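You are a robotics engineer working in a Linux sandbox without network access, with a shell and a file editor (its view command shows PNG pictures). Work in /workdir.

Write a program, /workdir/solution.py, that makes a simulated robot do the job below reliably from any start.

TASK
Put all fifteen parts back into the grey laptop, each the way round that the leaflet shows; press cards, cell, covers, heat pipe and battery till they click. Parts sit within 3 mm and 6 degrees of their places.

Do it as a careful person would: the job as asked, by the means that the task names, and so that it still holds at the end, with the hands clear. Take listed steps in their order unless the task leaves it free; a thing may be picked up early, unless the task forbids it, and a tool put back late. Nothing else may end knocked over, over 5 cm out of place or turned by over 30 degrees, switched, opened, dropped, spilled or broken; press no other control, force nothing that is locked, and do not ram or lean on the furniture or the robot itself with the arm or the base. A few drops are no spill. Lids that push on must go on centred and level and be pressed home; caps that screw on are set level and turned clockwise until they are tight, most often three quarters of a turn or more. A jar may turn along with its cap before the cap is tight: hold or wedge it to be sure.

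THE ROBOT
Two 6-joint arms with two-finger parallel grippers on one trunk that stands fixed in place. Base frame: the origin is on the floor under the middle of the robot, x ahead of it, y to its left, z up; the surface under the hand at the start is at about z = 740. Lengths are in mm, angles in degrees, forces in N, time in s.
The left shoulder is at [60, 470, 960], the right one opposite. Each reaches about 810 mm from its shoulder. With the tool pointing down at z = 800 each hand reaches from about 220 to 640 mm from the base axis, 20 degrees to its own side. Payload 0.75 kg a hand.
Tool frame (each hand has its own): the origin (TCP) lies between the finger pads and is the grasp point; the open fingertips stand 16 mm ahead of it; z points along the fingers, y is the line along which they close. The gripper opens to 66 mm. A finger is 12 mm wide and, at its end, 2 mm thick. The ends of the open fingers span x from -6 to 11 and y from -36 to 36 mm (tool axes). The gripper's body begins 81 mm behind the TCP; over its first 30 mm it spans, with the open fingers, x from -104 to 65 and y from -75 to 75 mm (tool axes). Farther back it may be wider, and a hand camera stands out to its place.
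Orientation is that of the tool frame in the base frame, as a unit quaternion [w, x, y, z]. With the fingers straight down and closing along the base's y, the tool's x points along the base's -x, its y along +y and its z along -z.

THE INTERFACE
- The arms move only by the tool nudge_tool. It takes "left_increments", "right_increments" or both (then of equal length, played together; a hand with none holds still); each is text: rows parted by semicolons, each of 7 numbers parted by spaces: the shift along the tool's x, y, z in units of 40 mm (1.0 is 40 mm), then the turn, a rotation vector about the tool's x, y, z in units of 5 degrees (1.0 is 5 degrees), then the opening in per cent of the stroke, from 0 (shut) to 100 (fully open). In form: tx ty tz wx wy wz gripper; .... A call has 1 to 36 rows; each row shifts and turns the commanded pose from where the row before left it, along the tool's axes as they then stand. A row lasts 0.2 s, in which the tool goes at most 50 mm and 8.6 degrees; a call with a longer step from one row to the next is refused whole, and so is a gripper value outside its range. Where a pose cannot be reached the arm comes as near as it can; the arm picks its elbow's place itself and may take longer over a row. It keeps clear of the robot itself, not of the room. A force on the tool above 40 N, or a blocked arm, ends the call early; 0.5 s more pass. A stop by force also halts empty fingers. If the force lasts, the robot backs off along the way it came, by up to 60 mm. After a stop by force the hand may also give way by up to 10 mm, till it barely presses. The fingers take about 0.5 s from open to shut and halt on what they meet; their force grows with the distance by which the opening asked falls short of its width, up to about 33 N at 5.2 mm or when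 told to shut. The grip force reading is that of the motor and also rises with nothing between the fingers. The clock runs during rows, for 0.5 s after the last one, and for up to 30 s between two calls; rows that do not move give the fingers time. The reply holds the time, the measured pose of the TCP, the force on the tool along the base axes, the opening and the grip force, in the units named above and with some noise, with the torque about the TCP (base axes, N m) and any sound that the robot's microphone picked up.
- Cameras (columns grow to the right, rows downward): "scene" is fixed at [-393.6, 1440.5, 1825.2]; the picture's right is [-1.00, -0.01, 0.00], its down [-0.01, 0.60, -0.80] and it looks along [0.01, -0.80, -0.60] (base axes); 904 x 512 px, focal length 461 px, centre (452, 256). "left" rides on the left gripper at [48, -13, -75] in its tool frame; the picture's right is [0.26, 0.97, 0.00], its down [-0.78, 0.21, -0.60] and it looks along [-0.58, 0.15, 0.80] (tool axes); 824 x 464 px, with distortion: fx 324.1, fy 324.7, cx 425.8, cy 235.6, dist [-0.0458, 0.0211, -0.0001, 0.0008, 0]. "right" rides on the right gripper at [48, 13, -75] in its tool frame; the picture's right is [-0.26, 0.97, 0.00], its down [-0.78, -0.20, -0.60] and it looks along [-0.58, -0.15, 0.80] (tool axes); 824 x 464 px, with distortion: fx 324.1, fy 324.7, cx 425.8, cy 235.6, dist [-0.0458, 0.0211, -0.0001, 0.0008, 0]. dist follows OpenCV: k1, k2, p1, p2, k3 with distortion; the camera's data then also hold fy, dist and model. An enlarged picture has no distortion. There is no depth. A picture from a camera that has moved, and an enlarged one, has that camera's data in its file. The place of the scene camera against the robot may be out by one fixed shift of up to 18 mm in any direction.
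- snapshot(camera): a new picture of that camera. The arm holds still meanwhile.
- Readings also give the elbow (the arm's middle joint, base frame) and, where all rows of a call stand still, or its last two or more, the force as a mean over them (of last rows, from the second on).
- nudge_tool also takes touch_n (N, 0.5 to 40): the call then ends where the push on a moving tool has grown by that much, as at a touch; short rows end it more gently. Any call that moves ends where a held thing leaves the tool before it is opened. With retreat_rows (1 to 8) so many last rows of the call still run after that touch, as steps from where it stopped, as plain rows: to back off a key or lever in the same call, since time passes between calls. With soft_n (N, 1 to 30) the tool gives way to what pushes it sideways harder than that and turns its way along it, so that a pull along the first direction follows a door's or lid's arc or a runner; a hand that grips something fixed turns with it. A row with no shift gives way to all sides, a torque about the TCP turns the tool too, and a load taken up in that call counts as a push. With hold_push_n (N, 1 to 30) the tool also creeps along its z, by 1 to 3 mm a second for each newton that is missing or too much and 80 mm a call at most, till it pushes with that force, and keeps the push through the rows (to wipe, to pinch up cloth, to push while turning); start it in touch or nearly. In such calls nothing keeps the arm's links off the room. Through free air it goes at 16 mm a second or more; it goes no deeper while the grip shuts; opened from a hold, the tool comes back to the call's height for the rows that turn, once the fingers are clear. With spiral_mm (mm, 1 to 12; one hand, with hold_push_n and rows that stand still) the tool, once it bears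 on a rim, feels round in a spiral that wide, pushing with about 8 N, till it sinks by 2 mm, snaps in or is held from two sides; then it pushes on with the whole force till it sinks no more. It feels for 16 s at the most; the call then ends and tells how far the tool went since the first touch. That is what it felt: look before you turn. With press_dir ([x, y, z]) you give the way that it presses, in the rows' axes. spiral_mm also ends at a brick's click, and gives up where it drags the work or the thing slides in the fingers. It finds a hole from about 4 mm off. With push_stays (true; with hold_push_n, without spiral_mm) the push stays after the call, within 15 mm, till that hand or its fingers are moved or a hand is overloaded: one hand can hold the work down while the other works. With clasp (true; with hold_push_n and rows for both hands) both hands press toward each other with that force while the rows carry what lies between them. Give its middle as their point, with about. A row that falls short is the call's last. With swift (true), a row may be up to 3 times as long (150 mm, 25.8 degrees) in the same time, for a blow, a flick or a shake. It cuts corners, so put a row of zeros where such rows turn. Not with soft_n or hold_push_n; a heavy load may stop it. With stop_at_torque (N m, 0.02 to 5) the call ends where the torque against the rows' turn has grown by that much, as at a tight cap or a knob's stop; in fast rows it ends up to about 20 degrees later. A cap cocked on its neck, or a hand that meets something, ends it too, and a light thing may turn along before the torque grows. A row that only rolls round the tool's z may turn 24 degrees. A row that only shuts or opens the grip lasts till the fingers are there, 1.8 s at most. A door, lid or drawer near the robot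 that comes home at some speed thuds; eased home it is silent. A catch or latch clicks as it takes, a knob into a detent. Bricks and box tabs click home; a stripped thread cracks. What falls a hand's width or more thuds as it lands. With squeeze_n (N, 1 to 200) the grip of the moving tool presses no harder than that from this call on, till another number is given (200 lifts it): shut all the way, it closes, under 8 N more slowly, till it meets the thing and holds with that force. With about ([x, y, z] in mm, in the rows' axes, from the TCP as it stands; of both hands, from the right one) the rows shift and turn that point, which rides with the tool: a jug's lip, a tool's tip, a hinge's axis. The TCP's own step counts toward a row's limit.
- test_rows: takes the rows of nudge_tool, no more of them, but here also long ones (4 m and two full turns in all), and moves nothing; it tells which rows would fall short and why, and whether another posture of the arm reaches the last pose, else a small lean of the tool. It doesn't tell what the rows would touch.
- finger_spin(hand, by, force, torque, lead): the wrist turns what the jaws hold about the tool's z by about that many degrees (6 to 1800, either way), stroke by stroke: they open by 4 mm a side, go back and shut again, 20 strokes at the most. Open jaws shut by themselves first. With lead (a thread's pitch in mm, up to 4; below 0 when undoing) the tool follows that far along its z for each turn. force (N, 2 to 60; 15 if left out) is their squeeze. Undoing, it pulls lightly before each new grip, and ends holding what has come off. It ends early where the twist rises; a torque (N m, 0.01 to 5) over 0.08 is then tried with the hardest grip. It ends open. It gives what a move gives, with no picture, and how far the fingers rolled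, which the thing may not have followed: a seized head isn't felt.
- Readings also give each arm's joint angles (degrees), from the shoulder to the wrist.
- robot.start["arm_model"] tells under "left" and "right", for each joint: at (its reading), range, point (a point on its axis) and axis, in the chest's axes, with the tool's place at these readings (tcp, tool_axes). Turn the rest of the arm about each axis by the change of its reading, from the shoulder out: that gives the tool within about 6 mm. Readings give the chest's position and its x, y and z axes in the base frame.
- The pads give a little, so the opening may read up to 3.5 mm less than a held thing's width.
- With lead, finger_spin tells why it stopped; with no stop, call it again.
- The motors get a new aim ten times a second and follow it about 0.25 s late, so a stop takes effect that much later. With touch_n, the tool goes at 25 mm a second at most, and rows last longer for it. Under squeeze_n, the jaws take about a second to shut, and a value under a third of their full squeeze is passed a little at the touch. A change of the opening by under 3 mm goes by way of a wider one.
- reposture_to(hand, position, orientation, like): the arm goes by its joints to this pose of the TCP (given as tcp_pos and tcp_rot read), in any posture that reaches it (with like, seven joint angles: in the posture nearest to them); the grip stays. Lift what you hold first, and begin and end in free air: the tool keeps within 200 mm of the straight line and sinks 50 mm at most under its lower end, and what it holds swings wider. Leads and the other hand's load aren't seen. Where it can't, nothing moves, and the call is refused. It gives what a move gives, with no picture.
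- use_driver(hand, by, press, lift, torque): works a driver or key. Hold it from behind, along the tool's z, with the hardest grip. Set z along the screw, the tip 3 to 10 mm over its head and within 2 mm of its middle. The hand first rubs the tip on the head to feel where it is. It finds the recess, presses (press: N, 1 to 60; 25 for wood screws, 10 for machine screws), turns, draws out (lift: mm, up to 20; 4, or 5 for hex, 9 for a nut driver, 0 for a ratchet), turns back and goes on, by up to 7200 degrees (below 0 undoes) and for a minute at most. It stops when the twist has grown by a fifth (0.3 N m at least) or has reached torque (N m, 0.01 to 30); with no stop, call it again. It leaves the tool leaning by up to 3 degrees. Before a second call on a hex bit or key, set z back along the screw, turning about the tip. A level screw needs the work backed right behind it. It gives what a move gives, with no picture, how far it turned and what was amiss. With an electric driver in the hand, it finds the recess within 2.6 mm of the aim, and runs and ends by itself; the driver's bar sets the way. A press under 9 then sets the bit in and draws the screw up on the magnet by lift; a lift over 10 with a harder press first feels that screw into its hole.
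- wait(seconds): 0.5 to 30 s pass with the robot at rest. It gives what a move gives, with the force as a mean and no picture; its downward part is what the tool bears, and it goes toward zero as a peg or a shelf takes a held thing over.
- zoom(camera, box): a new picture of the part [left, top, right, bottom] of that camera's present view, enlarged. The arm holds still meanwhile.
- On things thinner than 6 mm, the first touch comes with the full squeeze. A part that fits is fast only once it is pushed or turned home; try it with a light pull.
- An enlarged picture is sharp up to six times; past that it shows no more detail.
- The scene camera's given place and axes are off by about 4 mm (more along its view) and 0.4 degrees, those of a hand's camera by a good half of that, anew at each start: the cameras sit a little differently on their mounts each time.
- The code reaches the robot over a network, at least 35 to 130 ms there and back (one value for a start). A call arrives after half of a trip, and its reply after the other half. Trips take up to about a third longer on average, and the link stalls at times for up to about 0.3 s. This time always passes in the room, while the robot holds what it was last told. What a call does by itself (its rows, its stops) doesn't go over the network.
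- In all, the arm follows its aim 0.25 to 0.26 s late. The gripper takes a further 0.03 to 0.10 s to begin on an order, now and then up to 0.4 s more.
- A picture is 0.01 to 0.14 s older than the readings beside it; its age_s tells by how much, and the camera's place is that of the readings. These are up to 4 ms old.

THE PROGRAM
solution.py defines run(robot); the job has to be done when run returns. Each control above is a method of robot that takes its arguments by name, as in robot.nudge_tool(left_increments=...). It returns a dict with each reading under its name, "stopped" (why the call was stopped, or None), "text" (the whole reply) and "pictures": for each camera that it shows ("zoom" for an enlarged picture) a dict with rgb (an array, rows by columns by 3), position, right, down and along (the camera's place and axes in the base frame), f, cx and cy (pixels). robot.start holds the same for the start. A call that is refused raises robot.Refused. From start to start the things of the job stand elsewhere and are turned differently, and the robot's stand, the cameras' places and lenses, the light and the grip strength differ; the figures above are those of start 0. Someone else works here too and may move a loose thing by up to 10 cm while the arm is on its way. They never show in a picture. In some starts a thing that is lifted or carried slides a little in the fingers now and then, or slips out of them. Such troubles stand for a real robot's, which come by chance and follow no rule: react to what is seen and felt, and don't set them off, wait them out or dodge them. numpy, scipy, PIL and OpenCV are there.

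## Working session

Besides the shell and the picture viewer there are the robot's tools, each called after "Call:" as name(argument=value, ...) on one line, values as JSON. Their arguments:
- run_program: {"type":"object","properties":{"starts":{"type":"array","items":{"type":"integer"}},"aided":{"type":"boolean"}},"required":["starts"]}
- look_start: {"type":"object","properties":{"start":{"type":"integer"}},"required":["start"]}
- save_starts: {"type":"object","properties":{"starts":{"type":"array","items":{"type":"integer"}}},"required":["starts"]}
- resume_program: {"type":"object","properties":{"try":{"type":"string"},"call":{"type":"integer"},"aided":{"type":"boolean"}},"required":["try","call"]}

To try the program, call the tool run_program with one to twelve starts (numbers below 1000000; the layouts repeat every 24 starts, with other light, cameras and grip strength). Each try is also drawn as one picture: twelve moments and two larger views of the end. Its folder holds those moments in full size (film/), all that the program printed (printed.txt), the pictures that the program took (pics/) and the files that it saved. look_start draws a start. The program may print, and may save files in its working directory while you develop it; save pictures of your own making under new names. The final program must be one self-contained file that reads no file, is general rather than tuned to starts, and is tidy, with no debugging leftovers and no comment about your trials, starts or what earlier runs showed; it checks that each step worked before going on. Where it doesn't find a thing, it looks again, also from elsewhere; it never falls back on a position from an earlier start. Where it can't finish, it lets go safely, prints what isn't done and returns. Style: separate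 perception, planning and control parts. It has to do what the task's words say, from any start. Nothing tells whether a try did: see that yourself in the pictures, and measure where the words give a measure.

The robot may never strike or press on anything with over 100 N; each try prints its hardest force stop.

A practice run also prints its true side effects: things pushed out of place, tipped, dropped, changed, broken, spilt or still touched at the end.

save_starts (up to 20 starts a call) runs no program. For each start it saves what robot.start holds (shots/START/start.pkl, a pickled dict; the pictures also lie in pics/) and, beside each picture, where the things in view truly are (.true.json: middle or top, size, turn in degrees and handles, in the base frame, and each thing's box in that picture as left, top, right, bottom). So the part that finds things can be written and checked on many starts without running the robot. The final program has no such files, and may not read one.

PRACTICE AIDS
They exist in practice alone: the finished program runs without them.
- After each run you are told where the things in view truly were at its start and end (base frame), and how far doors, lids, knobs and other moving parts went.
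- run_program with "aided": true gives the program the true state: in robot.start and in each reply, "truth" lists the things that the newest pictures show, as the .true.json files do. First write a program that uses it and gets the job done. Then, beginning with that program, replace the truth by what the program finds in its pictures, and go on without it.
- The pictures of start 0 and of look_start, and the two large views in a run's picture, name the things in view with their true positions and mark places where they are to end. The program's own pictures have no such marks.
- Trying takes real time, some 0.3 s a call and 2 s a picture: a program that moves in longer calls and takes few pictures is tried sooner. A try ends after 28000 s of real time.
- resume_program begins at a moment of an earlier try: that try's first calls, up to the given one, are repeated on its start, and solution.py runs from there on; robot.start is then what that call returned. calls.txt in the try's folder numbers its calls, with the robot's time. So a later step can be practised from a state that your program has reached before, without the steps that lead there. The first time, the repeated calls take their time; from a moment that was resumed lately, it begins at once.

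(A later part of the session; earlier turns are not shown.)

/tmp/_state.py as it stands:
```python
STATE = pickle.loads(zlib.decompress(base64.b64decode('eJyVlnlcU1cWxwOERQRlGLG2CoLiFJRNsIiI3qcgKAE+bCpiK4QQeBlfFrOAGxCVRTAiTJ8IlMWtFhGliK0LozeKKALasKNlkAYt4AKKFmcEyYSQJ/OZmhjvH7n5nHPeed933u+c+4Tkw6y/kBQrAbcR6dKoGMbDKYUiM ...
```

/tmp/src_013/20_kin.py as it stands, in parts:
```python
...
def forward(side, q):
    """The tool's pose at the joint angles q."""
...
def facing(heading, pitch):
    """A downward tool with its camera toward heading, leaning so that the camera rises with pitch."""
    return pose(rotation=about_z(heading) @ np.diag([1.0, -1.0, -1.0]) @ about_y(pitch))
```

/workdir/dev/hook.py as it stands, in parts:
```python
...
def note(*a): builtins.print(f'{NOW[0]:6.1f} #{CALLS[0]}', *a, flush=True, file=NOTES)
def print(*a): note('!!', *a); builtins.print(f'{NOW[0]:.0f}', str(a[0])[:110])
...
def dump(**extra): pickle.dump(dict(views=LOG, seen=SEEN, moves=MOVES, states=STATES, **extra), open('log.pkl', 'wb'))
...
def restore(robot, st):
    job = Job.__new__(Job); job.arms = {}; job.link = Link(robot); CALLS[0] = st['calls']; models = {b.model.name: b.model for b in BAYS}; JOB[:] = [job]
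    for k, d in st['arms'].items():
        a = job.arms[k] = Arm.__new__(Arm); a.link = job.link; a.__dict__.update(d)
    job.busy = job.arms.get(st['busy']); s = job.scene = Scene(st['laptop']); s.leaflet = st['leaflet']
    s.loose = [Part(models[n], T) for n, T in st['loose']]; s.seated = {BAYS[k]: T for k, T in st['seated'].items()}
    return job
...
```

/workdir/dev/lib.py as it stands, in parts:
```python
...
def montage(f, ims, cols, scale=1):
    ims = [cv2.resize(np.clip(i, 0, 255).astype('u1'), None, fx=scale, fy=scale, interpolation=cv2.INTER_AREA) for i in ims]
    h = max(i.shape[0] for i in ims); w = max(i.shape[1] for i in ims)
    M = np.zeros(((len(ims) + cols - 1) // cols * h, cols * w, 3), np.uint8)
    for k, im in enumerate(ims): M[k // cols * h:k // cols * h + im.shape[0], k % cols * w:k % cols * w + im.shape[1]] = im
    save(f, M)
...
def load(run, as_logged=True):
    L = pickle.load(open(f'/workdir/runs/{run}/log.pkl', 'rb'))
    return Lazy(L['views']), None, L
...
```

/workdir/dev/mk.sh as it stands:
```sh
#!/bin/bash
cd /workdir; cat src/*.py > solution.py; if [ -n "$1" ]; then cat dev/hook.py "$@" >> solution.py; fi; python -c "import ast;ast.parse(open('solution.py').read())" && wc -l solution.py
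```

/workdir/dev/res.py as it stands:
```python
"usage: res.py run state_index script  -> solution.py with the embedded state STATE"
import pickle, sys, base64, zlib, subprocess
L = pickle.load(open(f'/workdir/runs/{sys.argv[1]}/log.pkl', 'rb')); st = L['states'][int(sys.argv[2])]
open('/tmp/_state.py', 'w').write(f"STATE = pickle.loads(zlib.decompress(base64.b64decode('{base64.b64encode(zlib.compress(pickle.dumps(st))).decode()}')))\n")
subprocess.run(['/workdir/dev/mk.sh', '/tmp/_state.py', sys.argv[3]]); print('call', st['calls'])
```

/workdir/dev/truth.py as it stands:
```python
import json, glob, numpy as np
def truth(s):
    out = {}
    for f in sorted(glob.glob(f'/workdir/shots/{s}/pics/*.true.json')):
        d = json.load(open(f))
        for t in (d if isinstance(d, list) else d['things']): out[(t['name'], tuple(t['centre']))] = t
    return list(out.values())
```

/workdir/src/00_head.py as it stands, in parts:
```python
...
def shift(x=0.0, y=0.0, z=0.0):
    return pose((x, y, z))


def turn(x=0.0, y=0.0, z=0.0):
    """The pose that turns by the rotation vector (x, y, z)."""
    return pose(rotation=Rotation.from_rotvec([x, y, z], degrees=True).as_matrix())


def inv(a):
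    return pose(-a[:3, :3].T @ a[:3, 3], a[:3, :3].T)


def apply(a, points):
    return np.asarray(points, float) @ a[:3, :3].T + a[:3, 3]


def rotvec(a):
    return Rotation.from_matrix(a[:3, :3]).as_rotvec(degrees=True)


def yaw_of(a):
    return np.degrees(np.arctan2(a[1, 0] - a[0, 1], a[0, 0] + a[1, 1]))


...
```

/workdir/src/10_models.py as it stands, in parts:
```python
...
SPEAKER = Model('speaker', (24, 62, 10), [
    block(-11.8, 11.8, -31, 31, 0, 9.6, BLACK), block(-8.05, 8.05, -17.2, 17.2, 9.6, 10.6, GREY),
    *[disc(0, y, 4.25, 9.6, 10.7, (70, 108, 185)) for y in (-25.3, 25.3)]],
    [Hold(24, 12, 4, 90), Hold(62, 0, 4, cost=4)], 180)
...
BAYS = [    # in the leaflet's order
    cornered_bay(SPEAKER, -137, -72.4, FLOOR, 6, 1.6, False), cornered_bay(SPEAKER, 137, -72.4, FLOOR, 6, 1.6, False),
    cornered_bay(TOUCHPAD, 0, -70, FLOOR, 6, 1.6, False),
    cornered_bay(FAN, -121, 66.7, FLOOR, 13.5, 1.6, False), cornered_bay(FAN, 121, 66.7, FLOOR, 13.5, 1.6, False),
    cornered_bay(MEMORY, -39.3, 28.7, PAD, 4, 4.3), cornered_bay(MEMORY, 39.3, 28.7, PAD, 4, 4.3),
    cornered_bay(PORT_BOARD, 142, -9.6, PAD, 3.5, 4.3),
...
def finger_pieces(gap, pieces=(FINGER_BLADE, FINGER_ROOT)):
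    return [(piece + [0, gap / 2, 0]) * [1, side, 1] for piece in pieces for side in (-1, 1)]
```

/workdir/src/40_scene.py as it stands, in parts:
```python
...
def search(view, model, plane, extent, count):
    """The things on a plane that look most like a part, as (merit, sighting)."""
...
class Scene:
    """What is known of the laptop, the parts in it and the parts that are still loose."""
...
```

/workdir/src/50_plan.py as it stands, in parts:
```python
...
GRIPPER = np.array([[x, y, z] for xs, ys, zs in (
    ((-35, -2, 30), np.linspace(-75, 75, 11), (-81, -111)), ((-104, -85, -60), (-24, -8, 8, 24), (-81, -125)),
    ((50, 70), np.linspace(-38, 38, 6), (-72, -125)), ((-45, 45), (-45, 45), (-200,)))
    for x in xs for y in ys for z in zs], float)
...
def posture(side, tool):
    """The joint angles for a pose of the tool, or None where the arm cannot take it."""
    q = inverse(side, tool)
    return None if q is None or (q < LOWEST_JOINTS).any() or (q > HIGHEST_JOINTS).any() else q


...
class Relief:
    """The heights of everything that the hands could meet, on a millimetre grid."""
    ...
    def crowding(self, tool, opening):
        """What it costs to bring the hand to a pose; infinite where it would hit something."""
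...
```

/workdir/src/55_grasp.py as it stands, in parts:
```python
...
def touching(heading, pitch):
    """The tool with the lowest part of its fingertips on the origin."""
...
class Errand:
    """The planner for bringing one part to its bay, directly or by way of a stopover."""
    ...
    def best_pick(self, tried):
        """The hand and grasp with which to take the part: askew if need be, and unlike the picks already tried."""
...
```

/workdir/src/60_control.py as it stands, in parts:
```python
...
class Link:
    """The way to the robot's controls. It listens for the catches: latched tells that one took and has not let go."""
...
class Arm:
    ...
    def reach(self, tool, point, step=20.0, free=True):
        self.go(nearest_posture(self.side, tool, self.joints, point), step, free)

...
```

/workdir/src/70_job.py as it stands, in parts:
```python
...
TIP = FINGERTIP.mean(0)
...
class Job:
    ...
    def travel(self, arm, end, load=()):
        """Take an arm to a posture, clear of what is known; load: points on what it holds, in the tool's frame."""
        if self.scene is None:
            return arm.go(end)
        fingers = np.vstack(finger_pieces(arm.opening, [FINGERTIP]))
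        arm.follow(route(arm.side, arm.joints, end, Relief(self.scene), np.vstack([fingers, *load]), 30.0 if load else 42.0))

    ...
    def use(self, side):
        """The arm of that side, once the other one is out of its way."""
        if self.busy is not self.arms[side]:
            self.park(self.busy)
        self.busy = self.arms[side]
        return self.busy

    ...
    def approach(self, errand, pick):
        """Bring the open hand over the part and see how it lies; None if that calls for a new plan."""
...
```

```bash
cd /workdir && export OMP_NUM_THREADS=1 && cat runs/014_start16/pics/170_zoom.json; echo; cat runs/014_start16/printed.txt | tail -5; python - <<'E'
exec(open('/workdir/dev/lib.py').read())
ims=[cv2.imread(f'runs/014_start16/pics/{k}_zoom.png')[...,::-1] for k in (140,148,156,158,161,163,167,170,142)]
montage('/tmp/a.png',ims,3,0.66)
E
```

```text
{"position": [238.3, -476.3, 1338.2], "right": [0.2685, 0.1437, -0.9525], "down": [-0.9038, -0.3044, -0.3007], "along": [-0.3332, 0.9416, 0.0481], "f": 551.5, "cx": 414.3, "cy": 410.6, "age_s": 0.025}
211 speaker: the fingers missed the speaker
```

View /tmp/a.png

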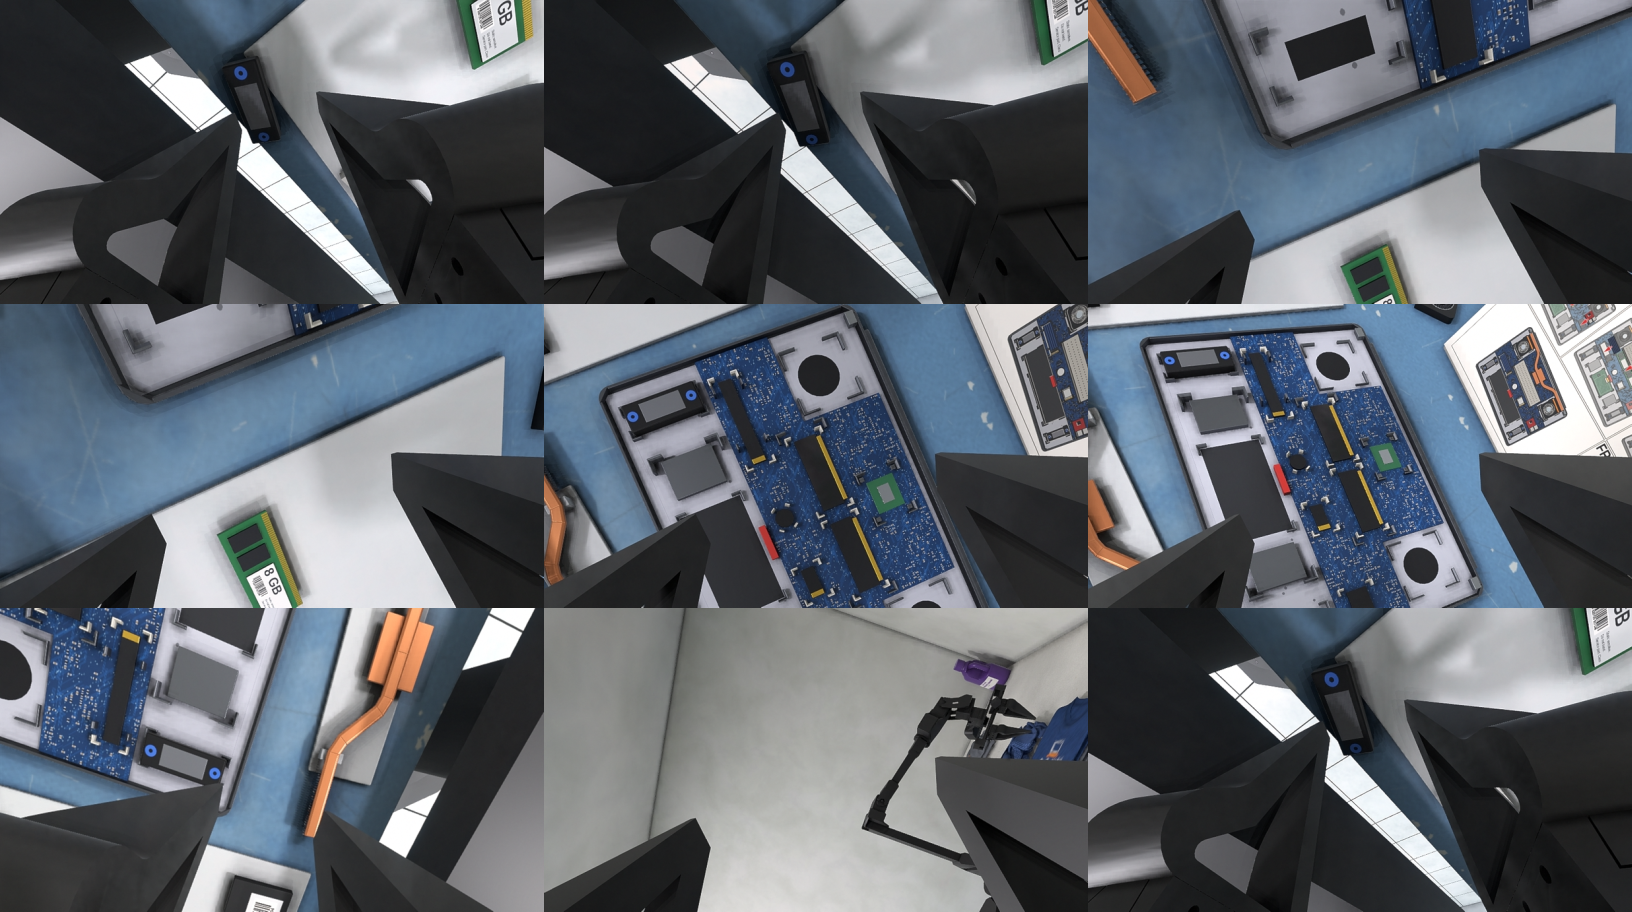

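```bash
cd /workdir && cat > /tmp/x1.py <<'E'
def rows_of(a, poses):
    out = []
    for b in poses:
        s = inv(a) @ b; a = b
        out.append(' '.join(f'{v:.5f}' for v in (*s[:3, 3] / 40, *rotvec(s) / 5, 50)))
    return ';'.join(out)
def run(robot):
    job = restore(robot, STATE); sc = job.scene; out = []
    try:
        arm = job.use('right'); rng = np.random.default_rng(0)
        job.travel(arm, posture('right', shift(380, -300, 880) @ facing(90, 10)))
        here = forward('right', arm.aim)
        while len(out) < 700:
            tool = shift(rng.uniform(190, 290), rng.uniform(-520, -90), 746) @ touching(rng.uniform(0, 360), rng.uniform(-33, 37))
            up = shift(70, 0, 110) @ tool; q = posture('right', tool); qu = posture('right', up)
            if q is None or qu is None: continue
            path = [forward('right', x) for x in np.linspace(arm.aim, qu, 5)[1:]] + [shift(70, 0, 0) @ tool, tool]
            out.append((tool, q, robot.test_rows(right_increments=rows_of(here, path))['text']))
        pickle.dump(out, open('probe.pkl', 'wb'))
        part = [p for p in sc.loose if p.model is SPEAKER][0]; E = Errand(sc, part, BAYS[1]); pick = E.best_pick([])
        old = Link.call
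        def call(self, c, **k):
            r = old(self, c, **k)
            if c != 'zoom': note('REPLY', [(a, b) for a, b in r.items() if not a.startswith(('left', 'pictures', 'text'))], '\n', r['text'][-300:], '\n aim-read', arm.aim - arm.read)
            return r
        Link.call = call
        lying = job.approach(E, pick)
        arm.reach(shift(z=11) @ lying @ pick.grasp.part_tool, TIP)
        arm.reach(lying @ pick.grasp.part_tool, TIP)
        arm.reach(shift(100, 0, 100) @ lying @ pick.grasp.part_tool, TIP)
        note('lag', arm.aim - arm.read)
    except Exception: traceback.print_exc(file=sys.stdout)
    dump()
E
python dev/res.py 014_start16 1 /tmp/x1.py
```

```text
Traceback (most recent call last):
  File "/workdir/dev/res.py", line 3, in <module>
    L = pickle.load(open(f'/workdir/runs/{sys.argv[1]}/log.pkl', 'rb')); st = L['states'][int(sys.argv[2])]
                    ~~~~^^^^^^^^^^^^^^^^^^^^^^^^^^^^^^^^^^^^^^^^^^^^^^
FileNotFoundError: [Errno 2] No such file or directory: '/workdir/runs/014_start16/log.pkl'
```

```bash
cd /workdir && sed -i 's/job = restore(robot, STATE); sc = job.scene; out = \[\]/job = Job(robot); job.survey(); sc = job.scene; out = []; STATES.append(state(job))/; s/part = \[p for p in sc.loose if p.model is SPEAKER\]\[0\]/part = min([p for p in sc.loose if p.model is SPEAKER], key=lambda p: p.pose[1, 3])/' /tmp/x1.py && dev/mk.sh /tmp/x1.py
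```

```text
1763 solution.py
```

Call:
run_program(starts=[16])

```text
start 16: the program ran to its end; ended at 172 s after 761 calls; force stops 0; side effects: none; picture: runs/015_start16/film.png
truly, at the start (base frame, mm): laptop touchpad middle [358.0, 402.0, 754.0], turned -88.0 degrees; laptop speaker middle [282.0, 515.0, 745.0], turned -57.0 degrees; laptop speaker middle [213.0, -217.0, 748.0], turned 158.0 degrees; cooling fan middle [696.0, 237.0, 744.0], turned 52.0 degrees; cooling fan middle [610.0, -224.0, 744.0], turned 169.0 degrees; green memory module middle [355.0, -242.0, 754.0], turned -88.0 degrees; green memory module middle [355.0, -346.0, 754.0], turned -92.0 degrees; black drive card middle [438.0, 408.0, 754.0], turned -86.0 degrees; clock cell middle [507.0, 338.0, 754.0], turned -88.0 degrees; red port board middle [512.0, -295.0, 756.0], turned -87.0 degrees; copper heat pipe middle [255.0, 41.0, 754.0], turned -84.0 degrees; blue heat spreader middle [442.0, 295.0, 754.0], turned -90.0 degrees; perforated shield middle [264.0, -390.0, 749.0], turned -82.0 degrees; slim battery middle [275.0, 344.0, 749.0], turned -88.0 degrees; wide parts board middle [395.0, 348.0, 746.0], turned -88.0 degrees; pipe rest middle [261.0, 42.0, 747.0], turned -84.0 degrees
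truly, at the end (base frame, mm): laptop touchpad middle [358.0, 402.0, 754.0], turned -88.0 degrees; laptop speaker middle [282.0, 515.0, 745.0], turned -57.0 degrees; laptop speaker middle [213.0, -217.0, 748.0], turned 158.0 degrees; cooling fan middle [610.0, -224.0, 744.0], turned 169.0 degrees; green memory module middle [355.0, -242.0, 754.0], turned -88.0 degrees; green memory module middle [355.0, -346.0, 754.0], turned -92.0 degrees; black drive card middle [438.0, 408.0, 754.0], turned -86.0 degrees; white wireless card middle [510.0, 273.0, 754.0], turned -88.0 degrees; clock cell middle [507.0, 338.0, 754.0], turned -88.0 degrees; red port board middle [512.0, -295.0, 756.0], turned -87.0 degrees; copper heat pipe middle [255.0, 41.0, 754.0], turned -84.0 degrees; blue heat spreader middle [442.0, 295.0, 754.0], turned -90.0 degrees; perforated shield middle [264.0, -390.0, 749.0], turned -82.0 degrees; slim battery middle [275.0, 344.0, 749.0], turned -88.0 degrees; narrow parts board middle [387.0, -294.0, 746.0], turned -90.0 degrees; pipe rest middle [261.0, 42.0, 747.0], turned -84.0 degrees
```

```bash
cd /workdir && cat runs/015_start16/notes.txt | cut -c1-600 | tail -50; python - <<'E'
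import pickle, re, collections
P=pickle.load(open('runs/015_start16/probe.pkl','rb'))
c=collections.Counter(re.sub(r'[\d.]+','#',t) for _,_,t in P)
for k,v in c.most_common(20): print(v,k)
E
```

```text
  46.9 #28 calibrated [444.9   28.03 750.17] [0.82 0.62 0.89 0.77 0.89 0.73 0.81 1.   0.45] [array([-0.72,  0.06, -0.01,  0.36,  2.04, -2.55]), array([-0.26, -0.05, -0.01,  0.8 , -0.15,  1.79])]
  46.9 #28   discover [0, 1, 2, 3, 4, 7, 8, 9, 10] 1 [('heat pipe', 246, 40, -84)] missing ['speaker', 'touchpad', 'fan', 'memory module', 'port board', 'wireless card', 'clock cell', 'drive card', 'shield', 'heat spreader', 'battery']
  46.9 #28   discover [5, 6, 11, 12] 11 [('shield', 261, -391, -82), ('memory module', 352, -348, -93), ('memory module', 354, -243, -89), ('fan', 610, -228, 168), ('touchpad', 357, 405, -89), ('heat spreader', 443, 295, -90), ('port board', 511, -298, -88), ('drive card', 438, 409, -86), ('wireless card', 511, 272, -89), ('battery', 278, 351, -87), ('speaker', 211, -216, -22), ('clock cell', 510, 338, -154)] missing ['speaker', 'fan']
  79.1 #30   discover [13] 2 [('speaker', 279, 517, 122)] missing ['fan']
  83.2 #32   discover [14] 1 [] missing ['fan']
  86.2 #34   discover [15] 1 [] missing ['fan']
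  89.8 #36   discover [16] 1 [] missing ['fan']
  93.4 #38   discover [17] 1 [] missing ['fan']
  97.9 #40   discover [18] 1 [] missing ['fan']
 101.6 #42   discover [19] 1 [] missing ['fan']
 106.1 #44   discover [20] 1 [] missing ['fan']
 109.8 #46   discover [21] 1 [] missing ['fan']
 118.9 #49   discover [22] 1 [] missing ['fan']
 122.9 #51   discover [23] 1 [] missing ['fan']
 126.7 #53   discover [24] 1 [] missing ['fan']
 130.2 #55   discover [25] 1 [] missing ['fan']
 133.5 #56 PICK speaker [ 211. -216.  741.] right cost 1.7 pitch 0 spin 0 width 24 at [0. 0. 4.]
 167.7 #57 REPLY [('stopped', None), ('time_s', 167.7), ('right_tcp_pos', [236.0, -213.5, 811.9]), ('right_tcp_rot', [-0.01, 0.821, 0.57, 0.025]), ('right_ft_force', [1.4, 1.5, 6.9]), ('right_ft_torque', [-0.32, 0.29, -0.05]), ('right_finger_gap', 39.2), ('right_grip_force', 0.1), ('right_joint angles', [55.5, 10.2, 0.0, 130.9, 0.2, 35.7, 165.7]), ('right_elbow', [122.5, -378.1, 1244.8]), ('right hand out of reach, approached as far as the arm can', "row 7 (row 7: the arm would meet the robot's body; short by 26.0 mm and 3.0 degrees)"), ("right joints allow a turn about the tool's z of", [10.0
 and out of reach, approached as far as the arm can: row 7 (row 7: the arm would meet the robot's body; short by 26.0 mm and 3.0 degrees)
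right joints allow a turn about the tool's z of: [10.0, -340.0]
chest position: [-0.0, -0.0, 960.0]
chest axes: [[1.0, 0.0, 0.0], [0.0, 1.0, 0.0], [0.0, 0.0, 1.0]] 
 aim-read [ 35.09   3.09  16.55 -12.68 -15.95  64.71]
 167.7 #58     sight 26 0.87 275 [0.23 1.15 1.08] [ 3.66 -7.64 -0.11] at [ 210.8 -215.3  741.8] tilt 8.5
 168.8 #59 REPLY [('stopped', None), ('time_s', 168.8), ('right_tcp_pos', [228.9, -213.8, 799.9]), ('right_tcp_rot', [-0.013, 0.825, 0.564, 0.033]), ('right_ft_force', [1.6, 0.7, 7.7]), ('right_ft_torque', [-0.39, 0.15, 0.09]), ('right_finger_gap', 39.2), ('right_grip_force', 0.0), ('right_joint angles', [56.7, 11.3, 0.0, 132.9, -0.1, 31.7, 168.0]), ('right_elbow', [125.6, -373.0, 1241.6]), ('right hand out of reach, approached as far as the arm can', "row 2 (row 2: the arm would meet the robot's body; short by 16.0 mm and 2.0 degrees)"), ("right joints allow a turn about the tool's z of", [0.
 hand out of reach, approached as far as the arm can: row 2 (row 2: the arm would meet the robot's body; short by 16.0 mm and 2.0 degrees)
right joints allow a turn about the tool's z of: [0.0, -340.0]
chest position: [-0.0, -0.0, 960.0]
chest axes: [[1.0, 0.0, 0.0], [0.0, 1.0, 0.0], [0.0, 0.0, 1.0]] 
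 aim-read [ 10.06   6.05   8.67  -4.63 -16.23  19.96]
 169.6 #60 REPLY [('stopped', None), ('time_s', 169.6), ('right_tcp_pos', [228.8, -213.9, 799.8]), ('right_tcp_rot', [-0.013, 0.825, 0.564, 0.033]), ('right_ft_force', [1.7, 1.0, 7.1]), ('right_ft_torque', [-0.39, 0.18, 0.1]), ('right_finger_gap', 39.2), ('right_grip_force', 0.1), ('right_joint angles', [56.7, 11.3, 0.0, 132.9, -0.1, 31.7, 168.0]), ('right_elbow', [125.6, -373.0, 1241.6]), ('right hand out of reach, approached as far as the arm can', "row 1 (row 1: the arm would meet the robot's body; short by 13.0 mm and 1.0 degrees)"), ("right joints allow a turn about the tool's z of", [0.0
 hand out of reach, approached as far as the arm can: row 1 (row 1: the arm would meet the robot's body; short by 13.0 mm and 1.0 degrees)
right joints allow a turn about the tool's z of: [0.0, -340.0]
chest position: [-0.0, -0.0, 960.0]
chest axes: [[1.0, 0.0, 0.0], [0.0, 1.0, 0.0], [0.0, 0.0, 1.0]] 
 aim-read [ 12.61  10.53  10.89  -6.43 -24.35  25.7 ]
 171.6 #61 REPLY [('stopped', None), ('time_s', 171.6), ('right_tcp_pos', [299.5, -154.6, 851.5]), ('right_tcp_rot', [-0.016, 0.826, 0.553, 0.104]), ('right_ft_force', [-7.5, -10.1, 0.8]), ('right_ft_torque', [0.4, -0.2, -0.02]), ('right_finger_gap', 39.2), ('right_grip_force', 0.1), ('right_joint angles', [54.0, 12.9, 0.0, 117.0, -3.8, 38.3, 169.1]), ('right_elbow', [131.6, -371.3, 1237.0]), ("right joints allow a turn about the tool's z of", [0.0, -340.0]), ('chest position', [-0.0, -0.0, 960.0]), ('chest axes', [[1.0, 0.0, 0.0], [0.0, 1.0, 0.0], [0.0, 0.0, 1.0]])] 
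 nger_gap: 39.2
right_grip_force: 0.1
right_joint angles: [54.0, 12.9, 0.0, 117.0, -3.8, 38.3, 169.1]
right_elbow: [131.6, -371.3, 1237.0]
right joints allow a turn about the tool's z of: [0.0, -340.0]
chest position: [-0.0, -0.0, 960.0]
chest axes: [[1.0, 0.0, 0.0], [0.0, 1.0, 0.0], [0.0, 0.0, 1.0]] 
 aim-read [  5.29   4.17  -0.7  -15.27 -12.82  27.15]
 171.6 #61 lag [  7.95   2.64  15.18 -11.54 -19.44  26.02]
395 every row is in reach
96 right hand would fall short: row # (row #: the arm would meet the robot's body; short by # mm and # degrees; no clear posture reaches the last pose from here)
68 right hand would fall short: row # (row #: the arm would meet the robot's body; short by # mm and # degrees; no clear posture reaches the last pose from here; it does with the tool turned by [-#, #, #] degrees about the base axes)
58 right hand would fall short: row # (row #: the arm would meet the robot's body; short by # mm and # degrees; no clear posture reaches the last pose from here; it does with the tool turned by [-#, #, -#] degrees about the base axes)
28 right hand would fall short: row # (row #: the arm would meet the robot's body; short by # mm and # degrees; no clear posture reaches the last pose from here; it does with the tool turned by [#, #, #] degrees about the base axes)
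24 right hand would fall short: row #, # (row #: the arm would meet the robot's body; short by # mm and # degrees; no clear posture reaches the last pose from here)
19 right hand would fall short: row # (row #: the arm would meet the robot's body; short by # mm and # degrees; no clear posture reaches the last pose from here; it does with the tool turned by [#, #, -#] degrees about the base axes)
5 right hand would fall short: row #, # (row #: the arm would meet the robot's body; short by # mm and # degrees; no clear posture reaches the last pose from here; it does with the tool turned by [#, #, #] degrees about the base axes)
3 right hand would fall short: row #, # (row #: the arm would meet the robot's body; short by # mm and # degrees; no clear posture reaches the last pose from here; it does with the tool turned by [-#, #, -#] degrees about the base axes)
3 right hand would fall short: row #, # (row #: the arm would meet the robot's body; short by # mm and # degrees; no clear posture reaches the last pose from here; it does with the tool turned by [-#, #, #] degrees about the base axes)
1 right hand would fall short: row # (row #: the arm would meet the robot's body; short by # mm and # degrees; no clear posture reaches the last pose from here; it does with the tool turned by [-#, -#, #] degrees about the base axes)
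```

```bash
cd /workdir && export OMP_NUM_THREADS=1 && cat > /tmp/sa.py <<'E'
exec(open('/workdir/dev/lib.py').read())
import re
P=pickle.load(open('runs/015_start16/probe.pkl','rb'))
short=np.array([float(re.search(r'short by ([\d.]+) mm',t).group(1)) if 'short' in t else 0 for _,_,t in P]); bad=np.array(['short' in t for _,_,t in P])
T=np.array([p[0] for p in P])
def dist(pts,X,Z,Z0):
    dx=pts[...,0]-X; dz=np.maximum(pts[...,2]-Z,Z0-pts[...,2])
    return np.where((dx>0)&(dz>0),np.hypot(dx,dz),np.maximum(dx,dz))
G2=np.vstack([GRIPPER]+finger_pieces(33))
W=np.array([apply(t,G2) for t in T])
best=[]
for X in range(150,200,5):
  for Z in range(800,900,5):
    for Z0 in (700,780,810):
        d=dist(W,X,Z,Z0).min(1)
        for m in np.arange(0,50,2): best.append((((d<m)!=bad).sum(),X,Z,Z0,m))
print(sorted(best)[:10])
_,X,Z,Z0,m=sorted(best)[0]; d=dist(W,X,Z,Z0).min(1)
for k in np.nonzero((d<m)!=bad)[0]: print(bad[k],short[k],round(d[k],1),T[k][:3,3].round(),'head',round(yaw_of(T[k]@turn(x=180))),'pitch',round(np.degrees(np.arcsin(T[k][2,0]))),G2[dist(W[k],X,Z,Z0).argmin()],P[k][1].round())
E
python /tmp/sa.py
```

```text
[(np.int64(66), 160, 855, 700, np.int64(0)), (np.int64(66), 160, 855, 780, np.int64(0)), (np.int64(67), 155, 845, 700, np.int64(8)), (np.int64(67), 155, 845, 780, np.int64(8)), (np.int64(67), 155, 845, 810, np.int64(8)), (np.int64(67), 155, 850, 700, np.int64(6)), (np.int64(67), 155, 850, 700, np.int64(8)), (np.int64(67), 155, 850, 780, np.int64(6)), (np.int64(67), 155, 850, 780, np.int64(8)), (np.int64(67), 155, 850, 810, np.int64(6))]
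False 0.0 -0.7 [ 236. -136.  762.] head -24 pitch -8 [-85.  24. -81.] [  58.   28.  114.   12.   40. -108.]
True 10.0 1.7 [ 235. -177.  764.] head 83 pitch -29 [-35. -75. -81.] [ 64.  38. 100. -10.  70. 167.]
False 0.0 -11.3 [248. -91. 761.] head -18 pitch -1 [-104.    8.  -81.] [ 63.  33. 103.   1.  44. -99.]
True 6.0 4.8 [ 233. -197.  759.] head -104 pitch 32 [ 30.  75. -81.] [ 62.  38. 102.  -8.  72.  -9.]
False 0.0 -24.9 [ 220. -334.  761.] head -12 pitch 6 [-104.  -24.  -81.] [  46.    9.  153.  -21.   15. -102.]
False 0.0 -1.5 [ 228. -163.  762.] head 4 pitch -7 [-85. -24. -81.] [  58.   26.  117.    9.   41. -133.]
False 0.0 -0.5 [ 239. -203.  762.] head 64 pitch -6 [-35. -75. -81.] [ 57.  24. 123.  -1.  39. 174.]
False 0.0 -27.2 [ 237. -183.  761.] head 33 pitch 8 [-104.  -24.  -81.] [  60.   21.  129.   -9.   24. -145.]
False 0.0 -13.5 [ 237. -194.  761.] head -31 pitch 0 [-104.    8.  -81.] [ 58.  22. 126.  -1.  32. -91.]
True 10.0 0.2 [ 260. -406.  760.] head 69 pitch 27 [ -35.  -75. -111.] [ -7.  15. 159.  91.  27.  14.]
True 29.0 5.1 [ 193. -436.  763.] head -20 pitch -22 [-35.  75. -81.] [   3.   13.  152.   14.   36. -170.]
False 0.0 -18.3 [ 252. -239.  761.] head 31 pitch 8 [-104.  -24.  -81.] [  52.   17.  137.   -9.   19. -150.]
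False 0.0 -11.5 [ 216. -338.  761.] head -14 pitch -1 [-85. -24. -81.] [  40.   10.  152.    2.   19. -129.]
False 0.0 -0.2 [ 244. -260.  761.] head -51 pitch 0 [-104.   24.  -81.] [ 49.  17. 137.   1.  26. -81.]
False 0.0 -0.5 [ 241. -346.  761.] head -76 pitch 0 [-35.  75. -81.] [ 34.  11. 149.   1.  20. -72.]
False 0.0 -1.6 [ 259. -276.  762.] head -8 pitch -4 [-104.   24.  -81.] [  42.   18.  135.    6.   30. -135.]
True 10.0 3.9 [ 238. -373.  760.] head -96 pitch 26 [ 30.  75. -81.] [ 45.  20. 140. -24.  43. -19.]
False 0.0 -0.2 [ 214. -357.  762.] head -21 pitch -8 [-85. -24. -81.] [  29.   10.  151.   16.   25. -144.]
True 4.0 12.8 [ 248. -344.  760.] head 91 pitch 25 [ 30. -75. -81.] [ 13.  14. 154.  76.  25.  28.]
False 0.0 -1.7 [ 239. -288.  761.] head 106 pitch -1 [ 30. -75. -81.] [ 46.  15. 141.  -2.  25. 123.]
False 0.0 -22.6 [ 247. -119.  761.] head 22 pitch 5 [-104.  -24.  -81.] [  64.   29.  113.   -6.   35. -134.]
False 0.0 -16.3 [ 252. -260.  761.] head 11 pitch 2 [-104.  -24.  -81.] [  48.   17.  136.   -3.   25. -141.]
True 4.0 0.6 [ 269. -454.  764.] head 122 pitch -32 [  30.  -75. -111.] [ 35.  17. 155. -75.  33. 165.]
True 3.0 5.8 [ 279. -375.  759.] head -57 pitch 34 [ -35.   75. -111.] [ 50.  22. 143. -56.  41. -22.]
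True 12.0 2.4 [ 237. -362.  764.] head 86 pitch -27 [-35. -75. -81.] [ 47.  20. 138. -23.  46. 161.]
False 0.0 -23.0 [ 245. -220.  761.] head -35 pitch 8 [-104.   24.  -81.] [ 59.  21. 129. -16.  31. -72.]
True 7.0 7.7 [ 212. -169.  759.] head -131 pitch 33 [ 30.  75. -81.] [60. 41. 97.  6. 75.  7.]
False 0.0 -7.0 [ 207. -358.  761.] head -177 pitch 13 [ 70.  38. -72.] [ 31.  13. 148.  12.  31.  17.]
False 0.0 -5.4 [ 255. -393.  763.] head 160 pitch -23 [ 70. -38. -72.] [ 41.  11. 161. -98.  20. 158.]
False 0.0 -14.8 [ 212. -159.  761.] head 162 pitch 6 [ 70. -38. -72.] [ 61.  25. 121.  10.  36.  70.]
True 16.0 0.1 [ 239. -452.  761.] head 86 pitch 10 [-35. -75. -81.] [ -5.   8. 157.  35.  18.  55.]
False 0.0 -9.7 [ 246. -356.  761.] head 3 pitch -2 [-104.  -24.  -81.] [  31.   11.  148.    2.   22. -154.]
True 13.0 2.1 [ 243. -453.  760.] head -86 pitch 21 [ -35.   75. -111.] [ 27.  13. 153. -44.  29. -26.]
False 0.0 -2.0 [ 279. -126.  764.] head -153 pitch -25 [  70.   38. -125.] [ 65.  26. 124. -58.  18.  92.]
False 0.0 -18.1 [ 210. -350.  761.] head 179 pitch 2 [ 70. -38. -72.] [ 38.   9. 153.   3.  19.  35.]
False 0.0 -15.1 [ 274. -329.  764.] head 156 pitch -31 [  70.  -38. -125.] [ 57.  18. 149. -77.  31. 154.]
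False 0.0 -15.4 [ 262. -197.  764.] head 140 pitch -29 [  70.  -38. -125.] [ 69.  29. 118. -37.  49. 138.]
False 0.0 -3.8 [ 197. -127.  762.] head 3 pitch -8 [-60. -24. -81.] [  64.   29.  113.   11.   43. -127.]
False 0.0 -9.6 [ 215. -310.  761.] head -12 pitch -2 [-85. -24. -81.] [  44.   12.  147.    5.   22. -128.]
False 0.0 -5.5 [ 199. -117.  761.] head 165 pitch 16 [ 70. -38. -72.] [ 60.  30. 111.  23.  45.  58.]
False 0.0 -2.3 [ 242. -323.  762.] head 169 pitch -8 [ 70. -38. -72.] [ 44.  11. 149. -23.  16.  77.]
False 0.0 -32.7 [ 230. -179.  761.] head 24 pitch 10 [-104.  -24.  -81.] [  64.   21.  130.  -17.   22. -124.]
True 12.0 2.3 [ 242. -438.  761.] head 80 pitch -2 [-35. -75. -81.] [ 12.   8. 155.  -7.  18. 119.]
True 16.0 0.5 [ 192. -333.  764.] head -28 pitch -27 [-35.  75. -81.] [  24.   17.  146.   34.   39. -159.]
False 0.0 -1.1 [ 268. -136.  763.] head 151 pitch -22 [  70.  -38. -125.] [ 69.  32. 110. -31.  46. 120.]
False 0.0 -11.3 [ 273. -124.  764.] head -172 pitch -28 [  70.   38. -125.] [ 70.  28. 120. -56.  30. 110.]
True 9.0 7.2 [ 244. -169.  761.] head 89 pitch 14 [-35. -75. -81.] [ 54.  21. 130.  25.  19. 122.]
True 9.0 3.0 [ 237. -121.  764.] head 83 pitch -27 [-35. -75. -81.] [ 67.  44.  87.  -8.  76. 167.]
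True 6.0 4.6 [ 240. -489.  761.] head 116 pitch 8 [ 30. -75. -81.] [-13.  10. 153.  17.  23.  35.]
False 0.0 -10.4 [ 210. -323.  761.] head 168 pitch 11 [ 70. -38. -72.] [ 37.  13. 146.  17.  29.  33.]
False 0.0 -1.4 [ 260. -215.  761.] head 3 pitch -2 [-104.  -24.  -81.] [  51.   22.  125.    3.   34. -135.]
False 0.0 -18.5 [ 255. -123.  761.] head 25 pitch 8 [-104.  -24.  -81.] [  63.   28.  115.   -9.   32. -135.]
False 0.0 -21.0 [ 228. -166.  761.] head 16 pitch 4 [-104.  -24.  -81.] [  63.   23.  124.   -6.   30. -128.]
False 0.0 -26.2 [ 235. -161.  761.] head 33 pitch 7 [-104.  -24.  -81.] [  62.   23.  124.   -8.   27. -143.]
True 4.0 8.1 [ 227. -524.  760.] head 123 pitch 25 [ 30. -75. -81.] [-31.  19. 143.  16.  43.  12.]
True 4.0 0.8 [ 238. -396.  761.] head 132 pitch -2 [ 30. -75. -81.] [ 24.   8. 155.  -5.  17.  77.]
True 7.0 8.5 [ 247. -358.  759.] head -87 pitch 36 [ -35.   75. -111.] [ 51.  26. 133. -29.  53. -17.]
False 0.0 -2.6 [ 236. -197.  762.] head -50 pitch -5 [-104.   24.  -81.] [ 54.  21. 128.  11.  30. -85.]
False 0.0 -2.9 [ 223. -104.  761.] head -171 pitch 7 [ 70.  38. -72.] [ 63.  33. 105.   8.  47.  49.]
False 0.0 -20.8 [ 214. -189.  761.] head -3 pitch 4 [-104.  -24.  -81.] [  64.   21.  129.   -8.   29. -106.]
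True 3.0 2.9 [ 232. -288.  761.] head -124 pitch 12 [ 30.  75. -81.] [ 48.  19. 133.  -3.  39.  -6.]
True 7.0 5.9 [ 218. -326.  759.] head 121 pitch 36 [ 30. -75. -81.] [ 11.  22. 147.  58.  40.  16.]
True 6.0 4.6 [ 202. -168.  759.] head -149 pitch 32 [ 70.  38. -72.] [ 57.  38. 102.  14.  70.  18.]
False 0.0 -8.0 [ 217. -303.  762.] head 20 pitch -3 [-85. -24. -81.] [  46.   13.  145.    3.   25. -157.]
False 0.0 -10.1 [ 282. -340.  764.] head 162 pitch -32 [  70.  -38. -125.] [ 54.  18. 152. -91.  31. 160.]
False 0.0 -8.0 [ 253. -246.  761.] head 18 pitch -3 [-104.  -24.  -81.] [  48.   20.  131.    2.   32. -152.]
```

```bash
cd /workdir && export OMP_NUM_THREADS=1 && cat >> /tmp/sa.py <<'E'
print('-----')
def pts(p):
    x0,x1,yh,z0,bx,bz,cx,cz=p[3:]
    return np.array([[x,y,z] for xs,ys,zs in (((x0,(x0+x1)/2,x1),np.linspace(-yh,yh,9),(z0,z0-15,z0-30)),((bx,bx/2),(-24,24),(bz,bz-20,bz-44)),((cx,),(-38,38),(cz,cz-25,cz-53)),((-35,35),(-35,35),(-140,-170,-200))) for x in xs for y in ys for z in zs]+list(np.vstack(finger_pieces(33))))
def margin(p):
    W=np.einsum('nij,kj->nki',T[:,:3,:3],pts(p))+T[:,None,:3,3]
    return dist(W,p[0],p[1],700).min(1)-p[2]
p0=np.array([165,840,12,-35,30,75,-81,-70,-81,60,-72.]); sd=np.array([20,20,10,10,10,5,5,40,40,30,30])
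from scipy.optimize import differential_evolution
def loss(p): return np.logaddexp(0,np.where(bad,1,-1)*margin(p)/1.5).sum()+((((p-p0)/sd)**2).sum())
from scipy.optimize import minimize
r=minimize(loss,p0,method='Powell'); p=r.x; print(p.round(1),r.fun); d=margin(p); print(((d<0)!=bad).sum())
for k in np.nonzero((d<0)!=bad)[0]: print(bad[k],short[k],round(d[k],1),T[k][:3,3].round(),'head',round(yaw_of(T[k]@turn(x=180))),'pitch',round(np.degrees(np.arcsin(T[k][2,0]))),P[k][1].round())
E
python /tmp/sa.py | sed -n '/-----/,$p'
```

```text
-----
[169.6 838.7   4.9 -21.3  22.2  66.6 -72.2 -87.5 -95.1  44.2 -79.3] 114.74476835859363
38
False 0.0 -1.5 [ 245. -276.  761.] head 70 pitch 4 [ 45.  15. 141.   5.  20. 151.]
False 0.0 -1.9 [ 239. -203.  762.] head 64 pitch -6 [ 57.  24. 123.  -1.  39. 174.]
False 0.0 -0.1 [ 237. -183.  761.] head 33 pitch 8 [  60.   21.  129.   -9.   24. -145.]
True 29.0 2.3 [ 193. -436.  763.] head -20 pitch -22 [   3.   13.  152.   14.   36. -170.]
False 0.0 -0.0 [ 252. -239.  761.] head 31 pitch 8 [  52.   17.  137.   -9.   19. -150.]
True 4.0 6.0 [ 226. -358.  761.] head 178 pitch 0 [ 34.   9. 153.   0.  18.  36.]
False 0.0 -3.5 [ 241. -346.  761.] head -76 pitch 0 [ 34.  11. 149.   1.  20. -72.]
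True 6.0 24.2 [ 230. -391.  762.] head -9 pitch -7 [  21.   10.  151.    9.   26. -158.]
True 4.0 6.7 [ 248. -344.  760.] head 91 pitch 25 [ 13.  14. 154.  76.  25.  28.]
False 0.0 -6.0 [ 239. -288.  761.] head 106 pitch -1 [ 46.  15. 141.  -2.  25. 123.]
False 0.0 -0.7 [ 246. -185.  762.] head -104 pitch -9 [ 55.  21. 130.   9.  22. -29.]
True 3.0 1.2 [ 279. -375.  759.] head -57 pitch 34 [ 50.  22. 143. -56.  41. -22.]
False 0.0 -1.3 [ 245. -220.  761.] head -35 pitch 8 [ 59.  21. 129. -16.  31. -72.]
True 7.0 0.6 [ 212. -169.  759.] head -131 pitch 33 [60. 41. 97.  6. 75.  7.]
False 0.0 -1.7 [250. -95. 763.] head -106 pitch -19 [ 61.  27. 119.  16.  16. -28.]
False 0.0 -1.5 [ 255. -393.  763.] head 160 pitch -23 [ 41.  11. 161. -98.  20. 158.]
False 0.0 -1.5 [ 237. -108.  761.] head 118 pitch 9 [ 60.  29. 112.  13.  35. 113.]
True 29.0 0.5 [ 190. -370.  763.] head 3 pitch -11 [  31.   10.  153.   12.   27. -163.]
False 0.0 -2.0 [ 212. -159.  761.] head 162 pitch 6 [ 61.  25. 121.  10.  36.  70.]
False 0.0 -1.8 [ 210. -350.  761.] head 179 pitch 2 [ 38.   9. 153.   3.  19.  35.]
False 0.0 -5.1 [ 262. -197.  764.] head 140 pitch -29 [ 69.  29. 118. -37.  49. 138.]
False 0.0 -0.1 [ 268. -423.  764.] head 121 pitch -31 [ 41.  17. 151. -63.  34. 159.]
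False 0.0 -2.0 [ 199. -117.  761.] head 165 pitch 16 [ 60.  30. 111.  23.  45.  58.]
False 0.0 -0.1 [237. -86. 761.] head -120 pitch 10 [65. 38. 94.  1. 58.  4.]
False 0.0 -4.5 [ 230. -179.  761.] head 24 pitch 10 [  64.   21.  130.  -17.   22. -124.]
True 49.0 0.3 [ 226. -471.  761.] head 29 pitch 0 [ -0.   6. 160.  -0.  14. 151.]
True 9.0 1.5 [ 244. -169.  761.] head 89 pitch 14 [ 54.  21. 130.  25.  19. 122.]
True 26.0 8.2 [ 259. -464.  761.] head -20 pitch 3 [   3.    8.  155.   -4.   14. -153.]
True 6.0 0.5 [ 240. -489.  761.] head 116 pitch 8 [-13.  10. 153.  17.  23.  35.]
False 0.0 -0.3 [ 255. -123.  761.] head 25 pitch 8 [  63.   28.  115.   -9.   32. -135.]
True 12.0 1.9 [ 252. -349.  763.] head 173 pitch -21 [ 47.  11. 157. -92.  16. 143.]
False 0.0 -0.9 [ 235. -161.  761.] head 33 pitch 7 [  62.   23.  124.   -8.   27. -143.]
True 4.0 2.4 [ 227. -524.  760.] head 123 pitch 25 [-31.  19. 143.  16.  43.  12.]
True 7.0 3.0 [ 247. -358.  759.] head -87 pitch 36 [ 51.  26. 133. -29.  53. -17.]
False 0.0 -3.7 [ 241. -140.  761.] head -105 pitch 0 [ 61.  27. 115.   0.  37. -14.]
True 6.0 4.6 [ 202. -168.  759.] head -149 pitch 32 [ 57.  38. 102.  14.  70.  18.]
True 4.0 16.0 [ 255. -410.  761.] head -11 pitch -2 [  16.   10.  151.    3.   21. -155.]
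True 4.0 5.1 [ 204. -390.  760.] head 153 pitch 25 [ 11.  17. 148.  25.  38.  15.]
```

```bash
cd /workdir && export OMP_NUM_THREADS=1 && cat > /tmp/sa2.py <<'E'
exec(open('/tmp/sa.py').read().split("def dist")[0])
sc=Scene(shift(547,30,750)@turn(z=-90))
for PLATFORM_FRONT,PLATFORM_TOP,BASE_RADIUS in ((175,833,100),(175,850,100),(170,855,100),(175,858,100),(175,858,125),(175,858,140),(170,855,135),(180,860,135)):
    R=Relief(sc); c=np.array([R.crowding(t,33) for t in T]); ok=c<np.inf
    print(PLATFORM_FRONT,PLATFORM_TOP,BASE_RADIUS,'bad accepted',(ok&bad).sum(),'good refused',(~ok&~bad).sum(),'good accepted',(ok&~bad).sum(), [(*T[k][:2,3].round().astype(int).tolist(),int(short[k])) for k in np.nonzero(ok&bad)[0]][:12])
E
python /tmp/sa2.py
```

```text
175 833 100 bad accepted 39 good refused 58 good accepted 337 [(207, -394, 21), (193, -210, 32), (207, -102, 33), (217, -193, 13), (205, -254, 18), (196, -143, 14), (207, -192, 19), (230, -391, 6), (220, -275, 20), (237, -181, 7), (212, -169, 7), (233, -118, 4)]
175 850 100 bad accepted 0 good refused 135 good accepted 260 []
170 855 100 bad accepted 0 good refused 116 good accepted 279 []
175 858 100 bad accepted 0 good refused 150 good accepted 245 []
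175 858 125 bad accepted 0 good refused 159 good accepted 236 []
175 858 140 bad accepted 0 good refused 184 good accepted 211 []
170 855 135 bad accepted 0 good refused 151 good accepted 244 []
180 860 135 bad accepted 0 good refused 201 good accepted 194 []
```

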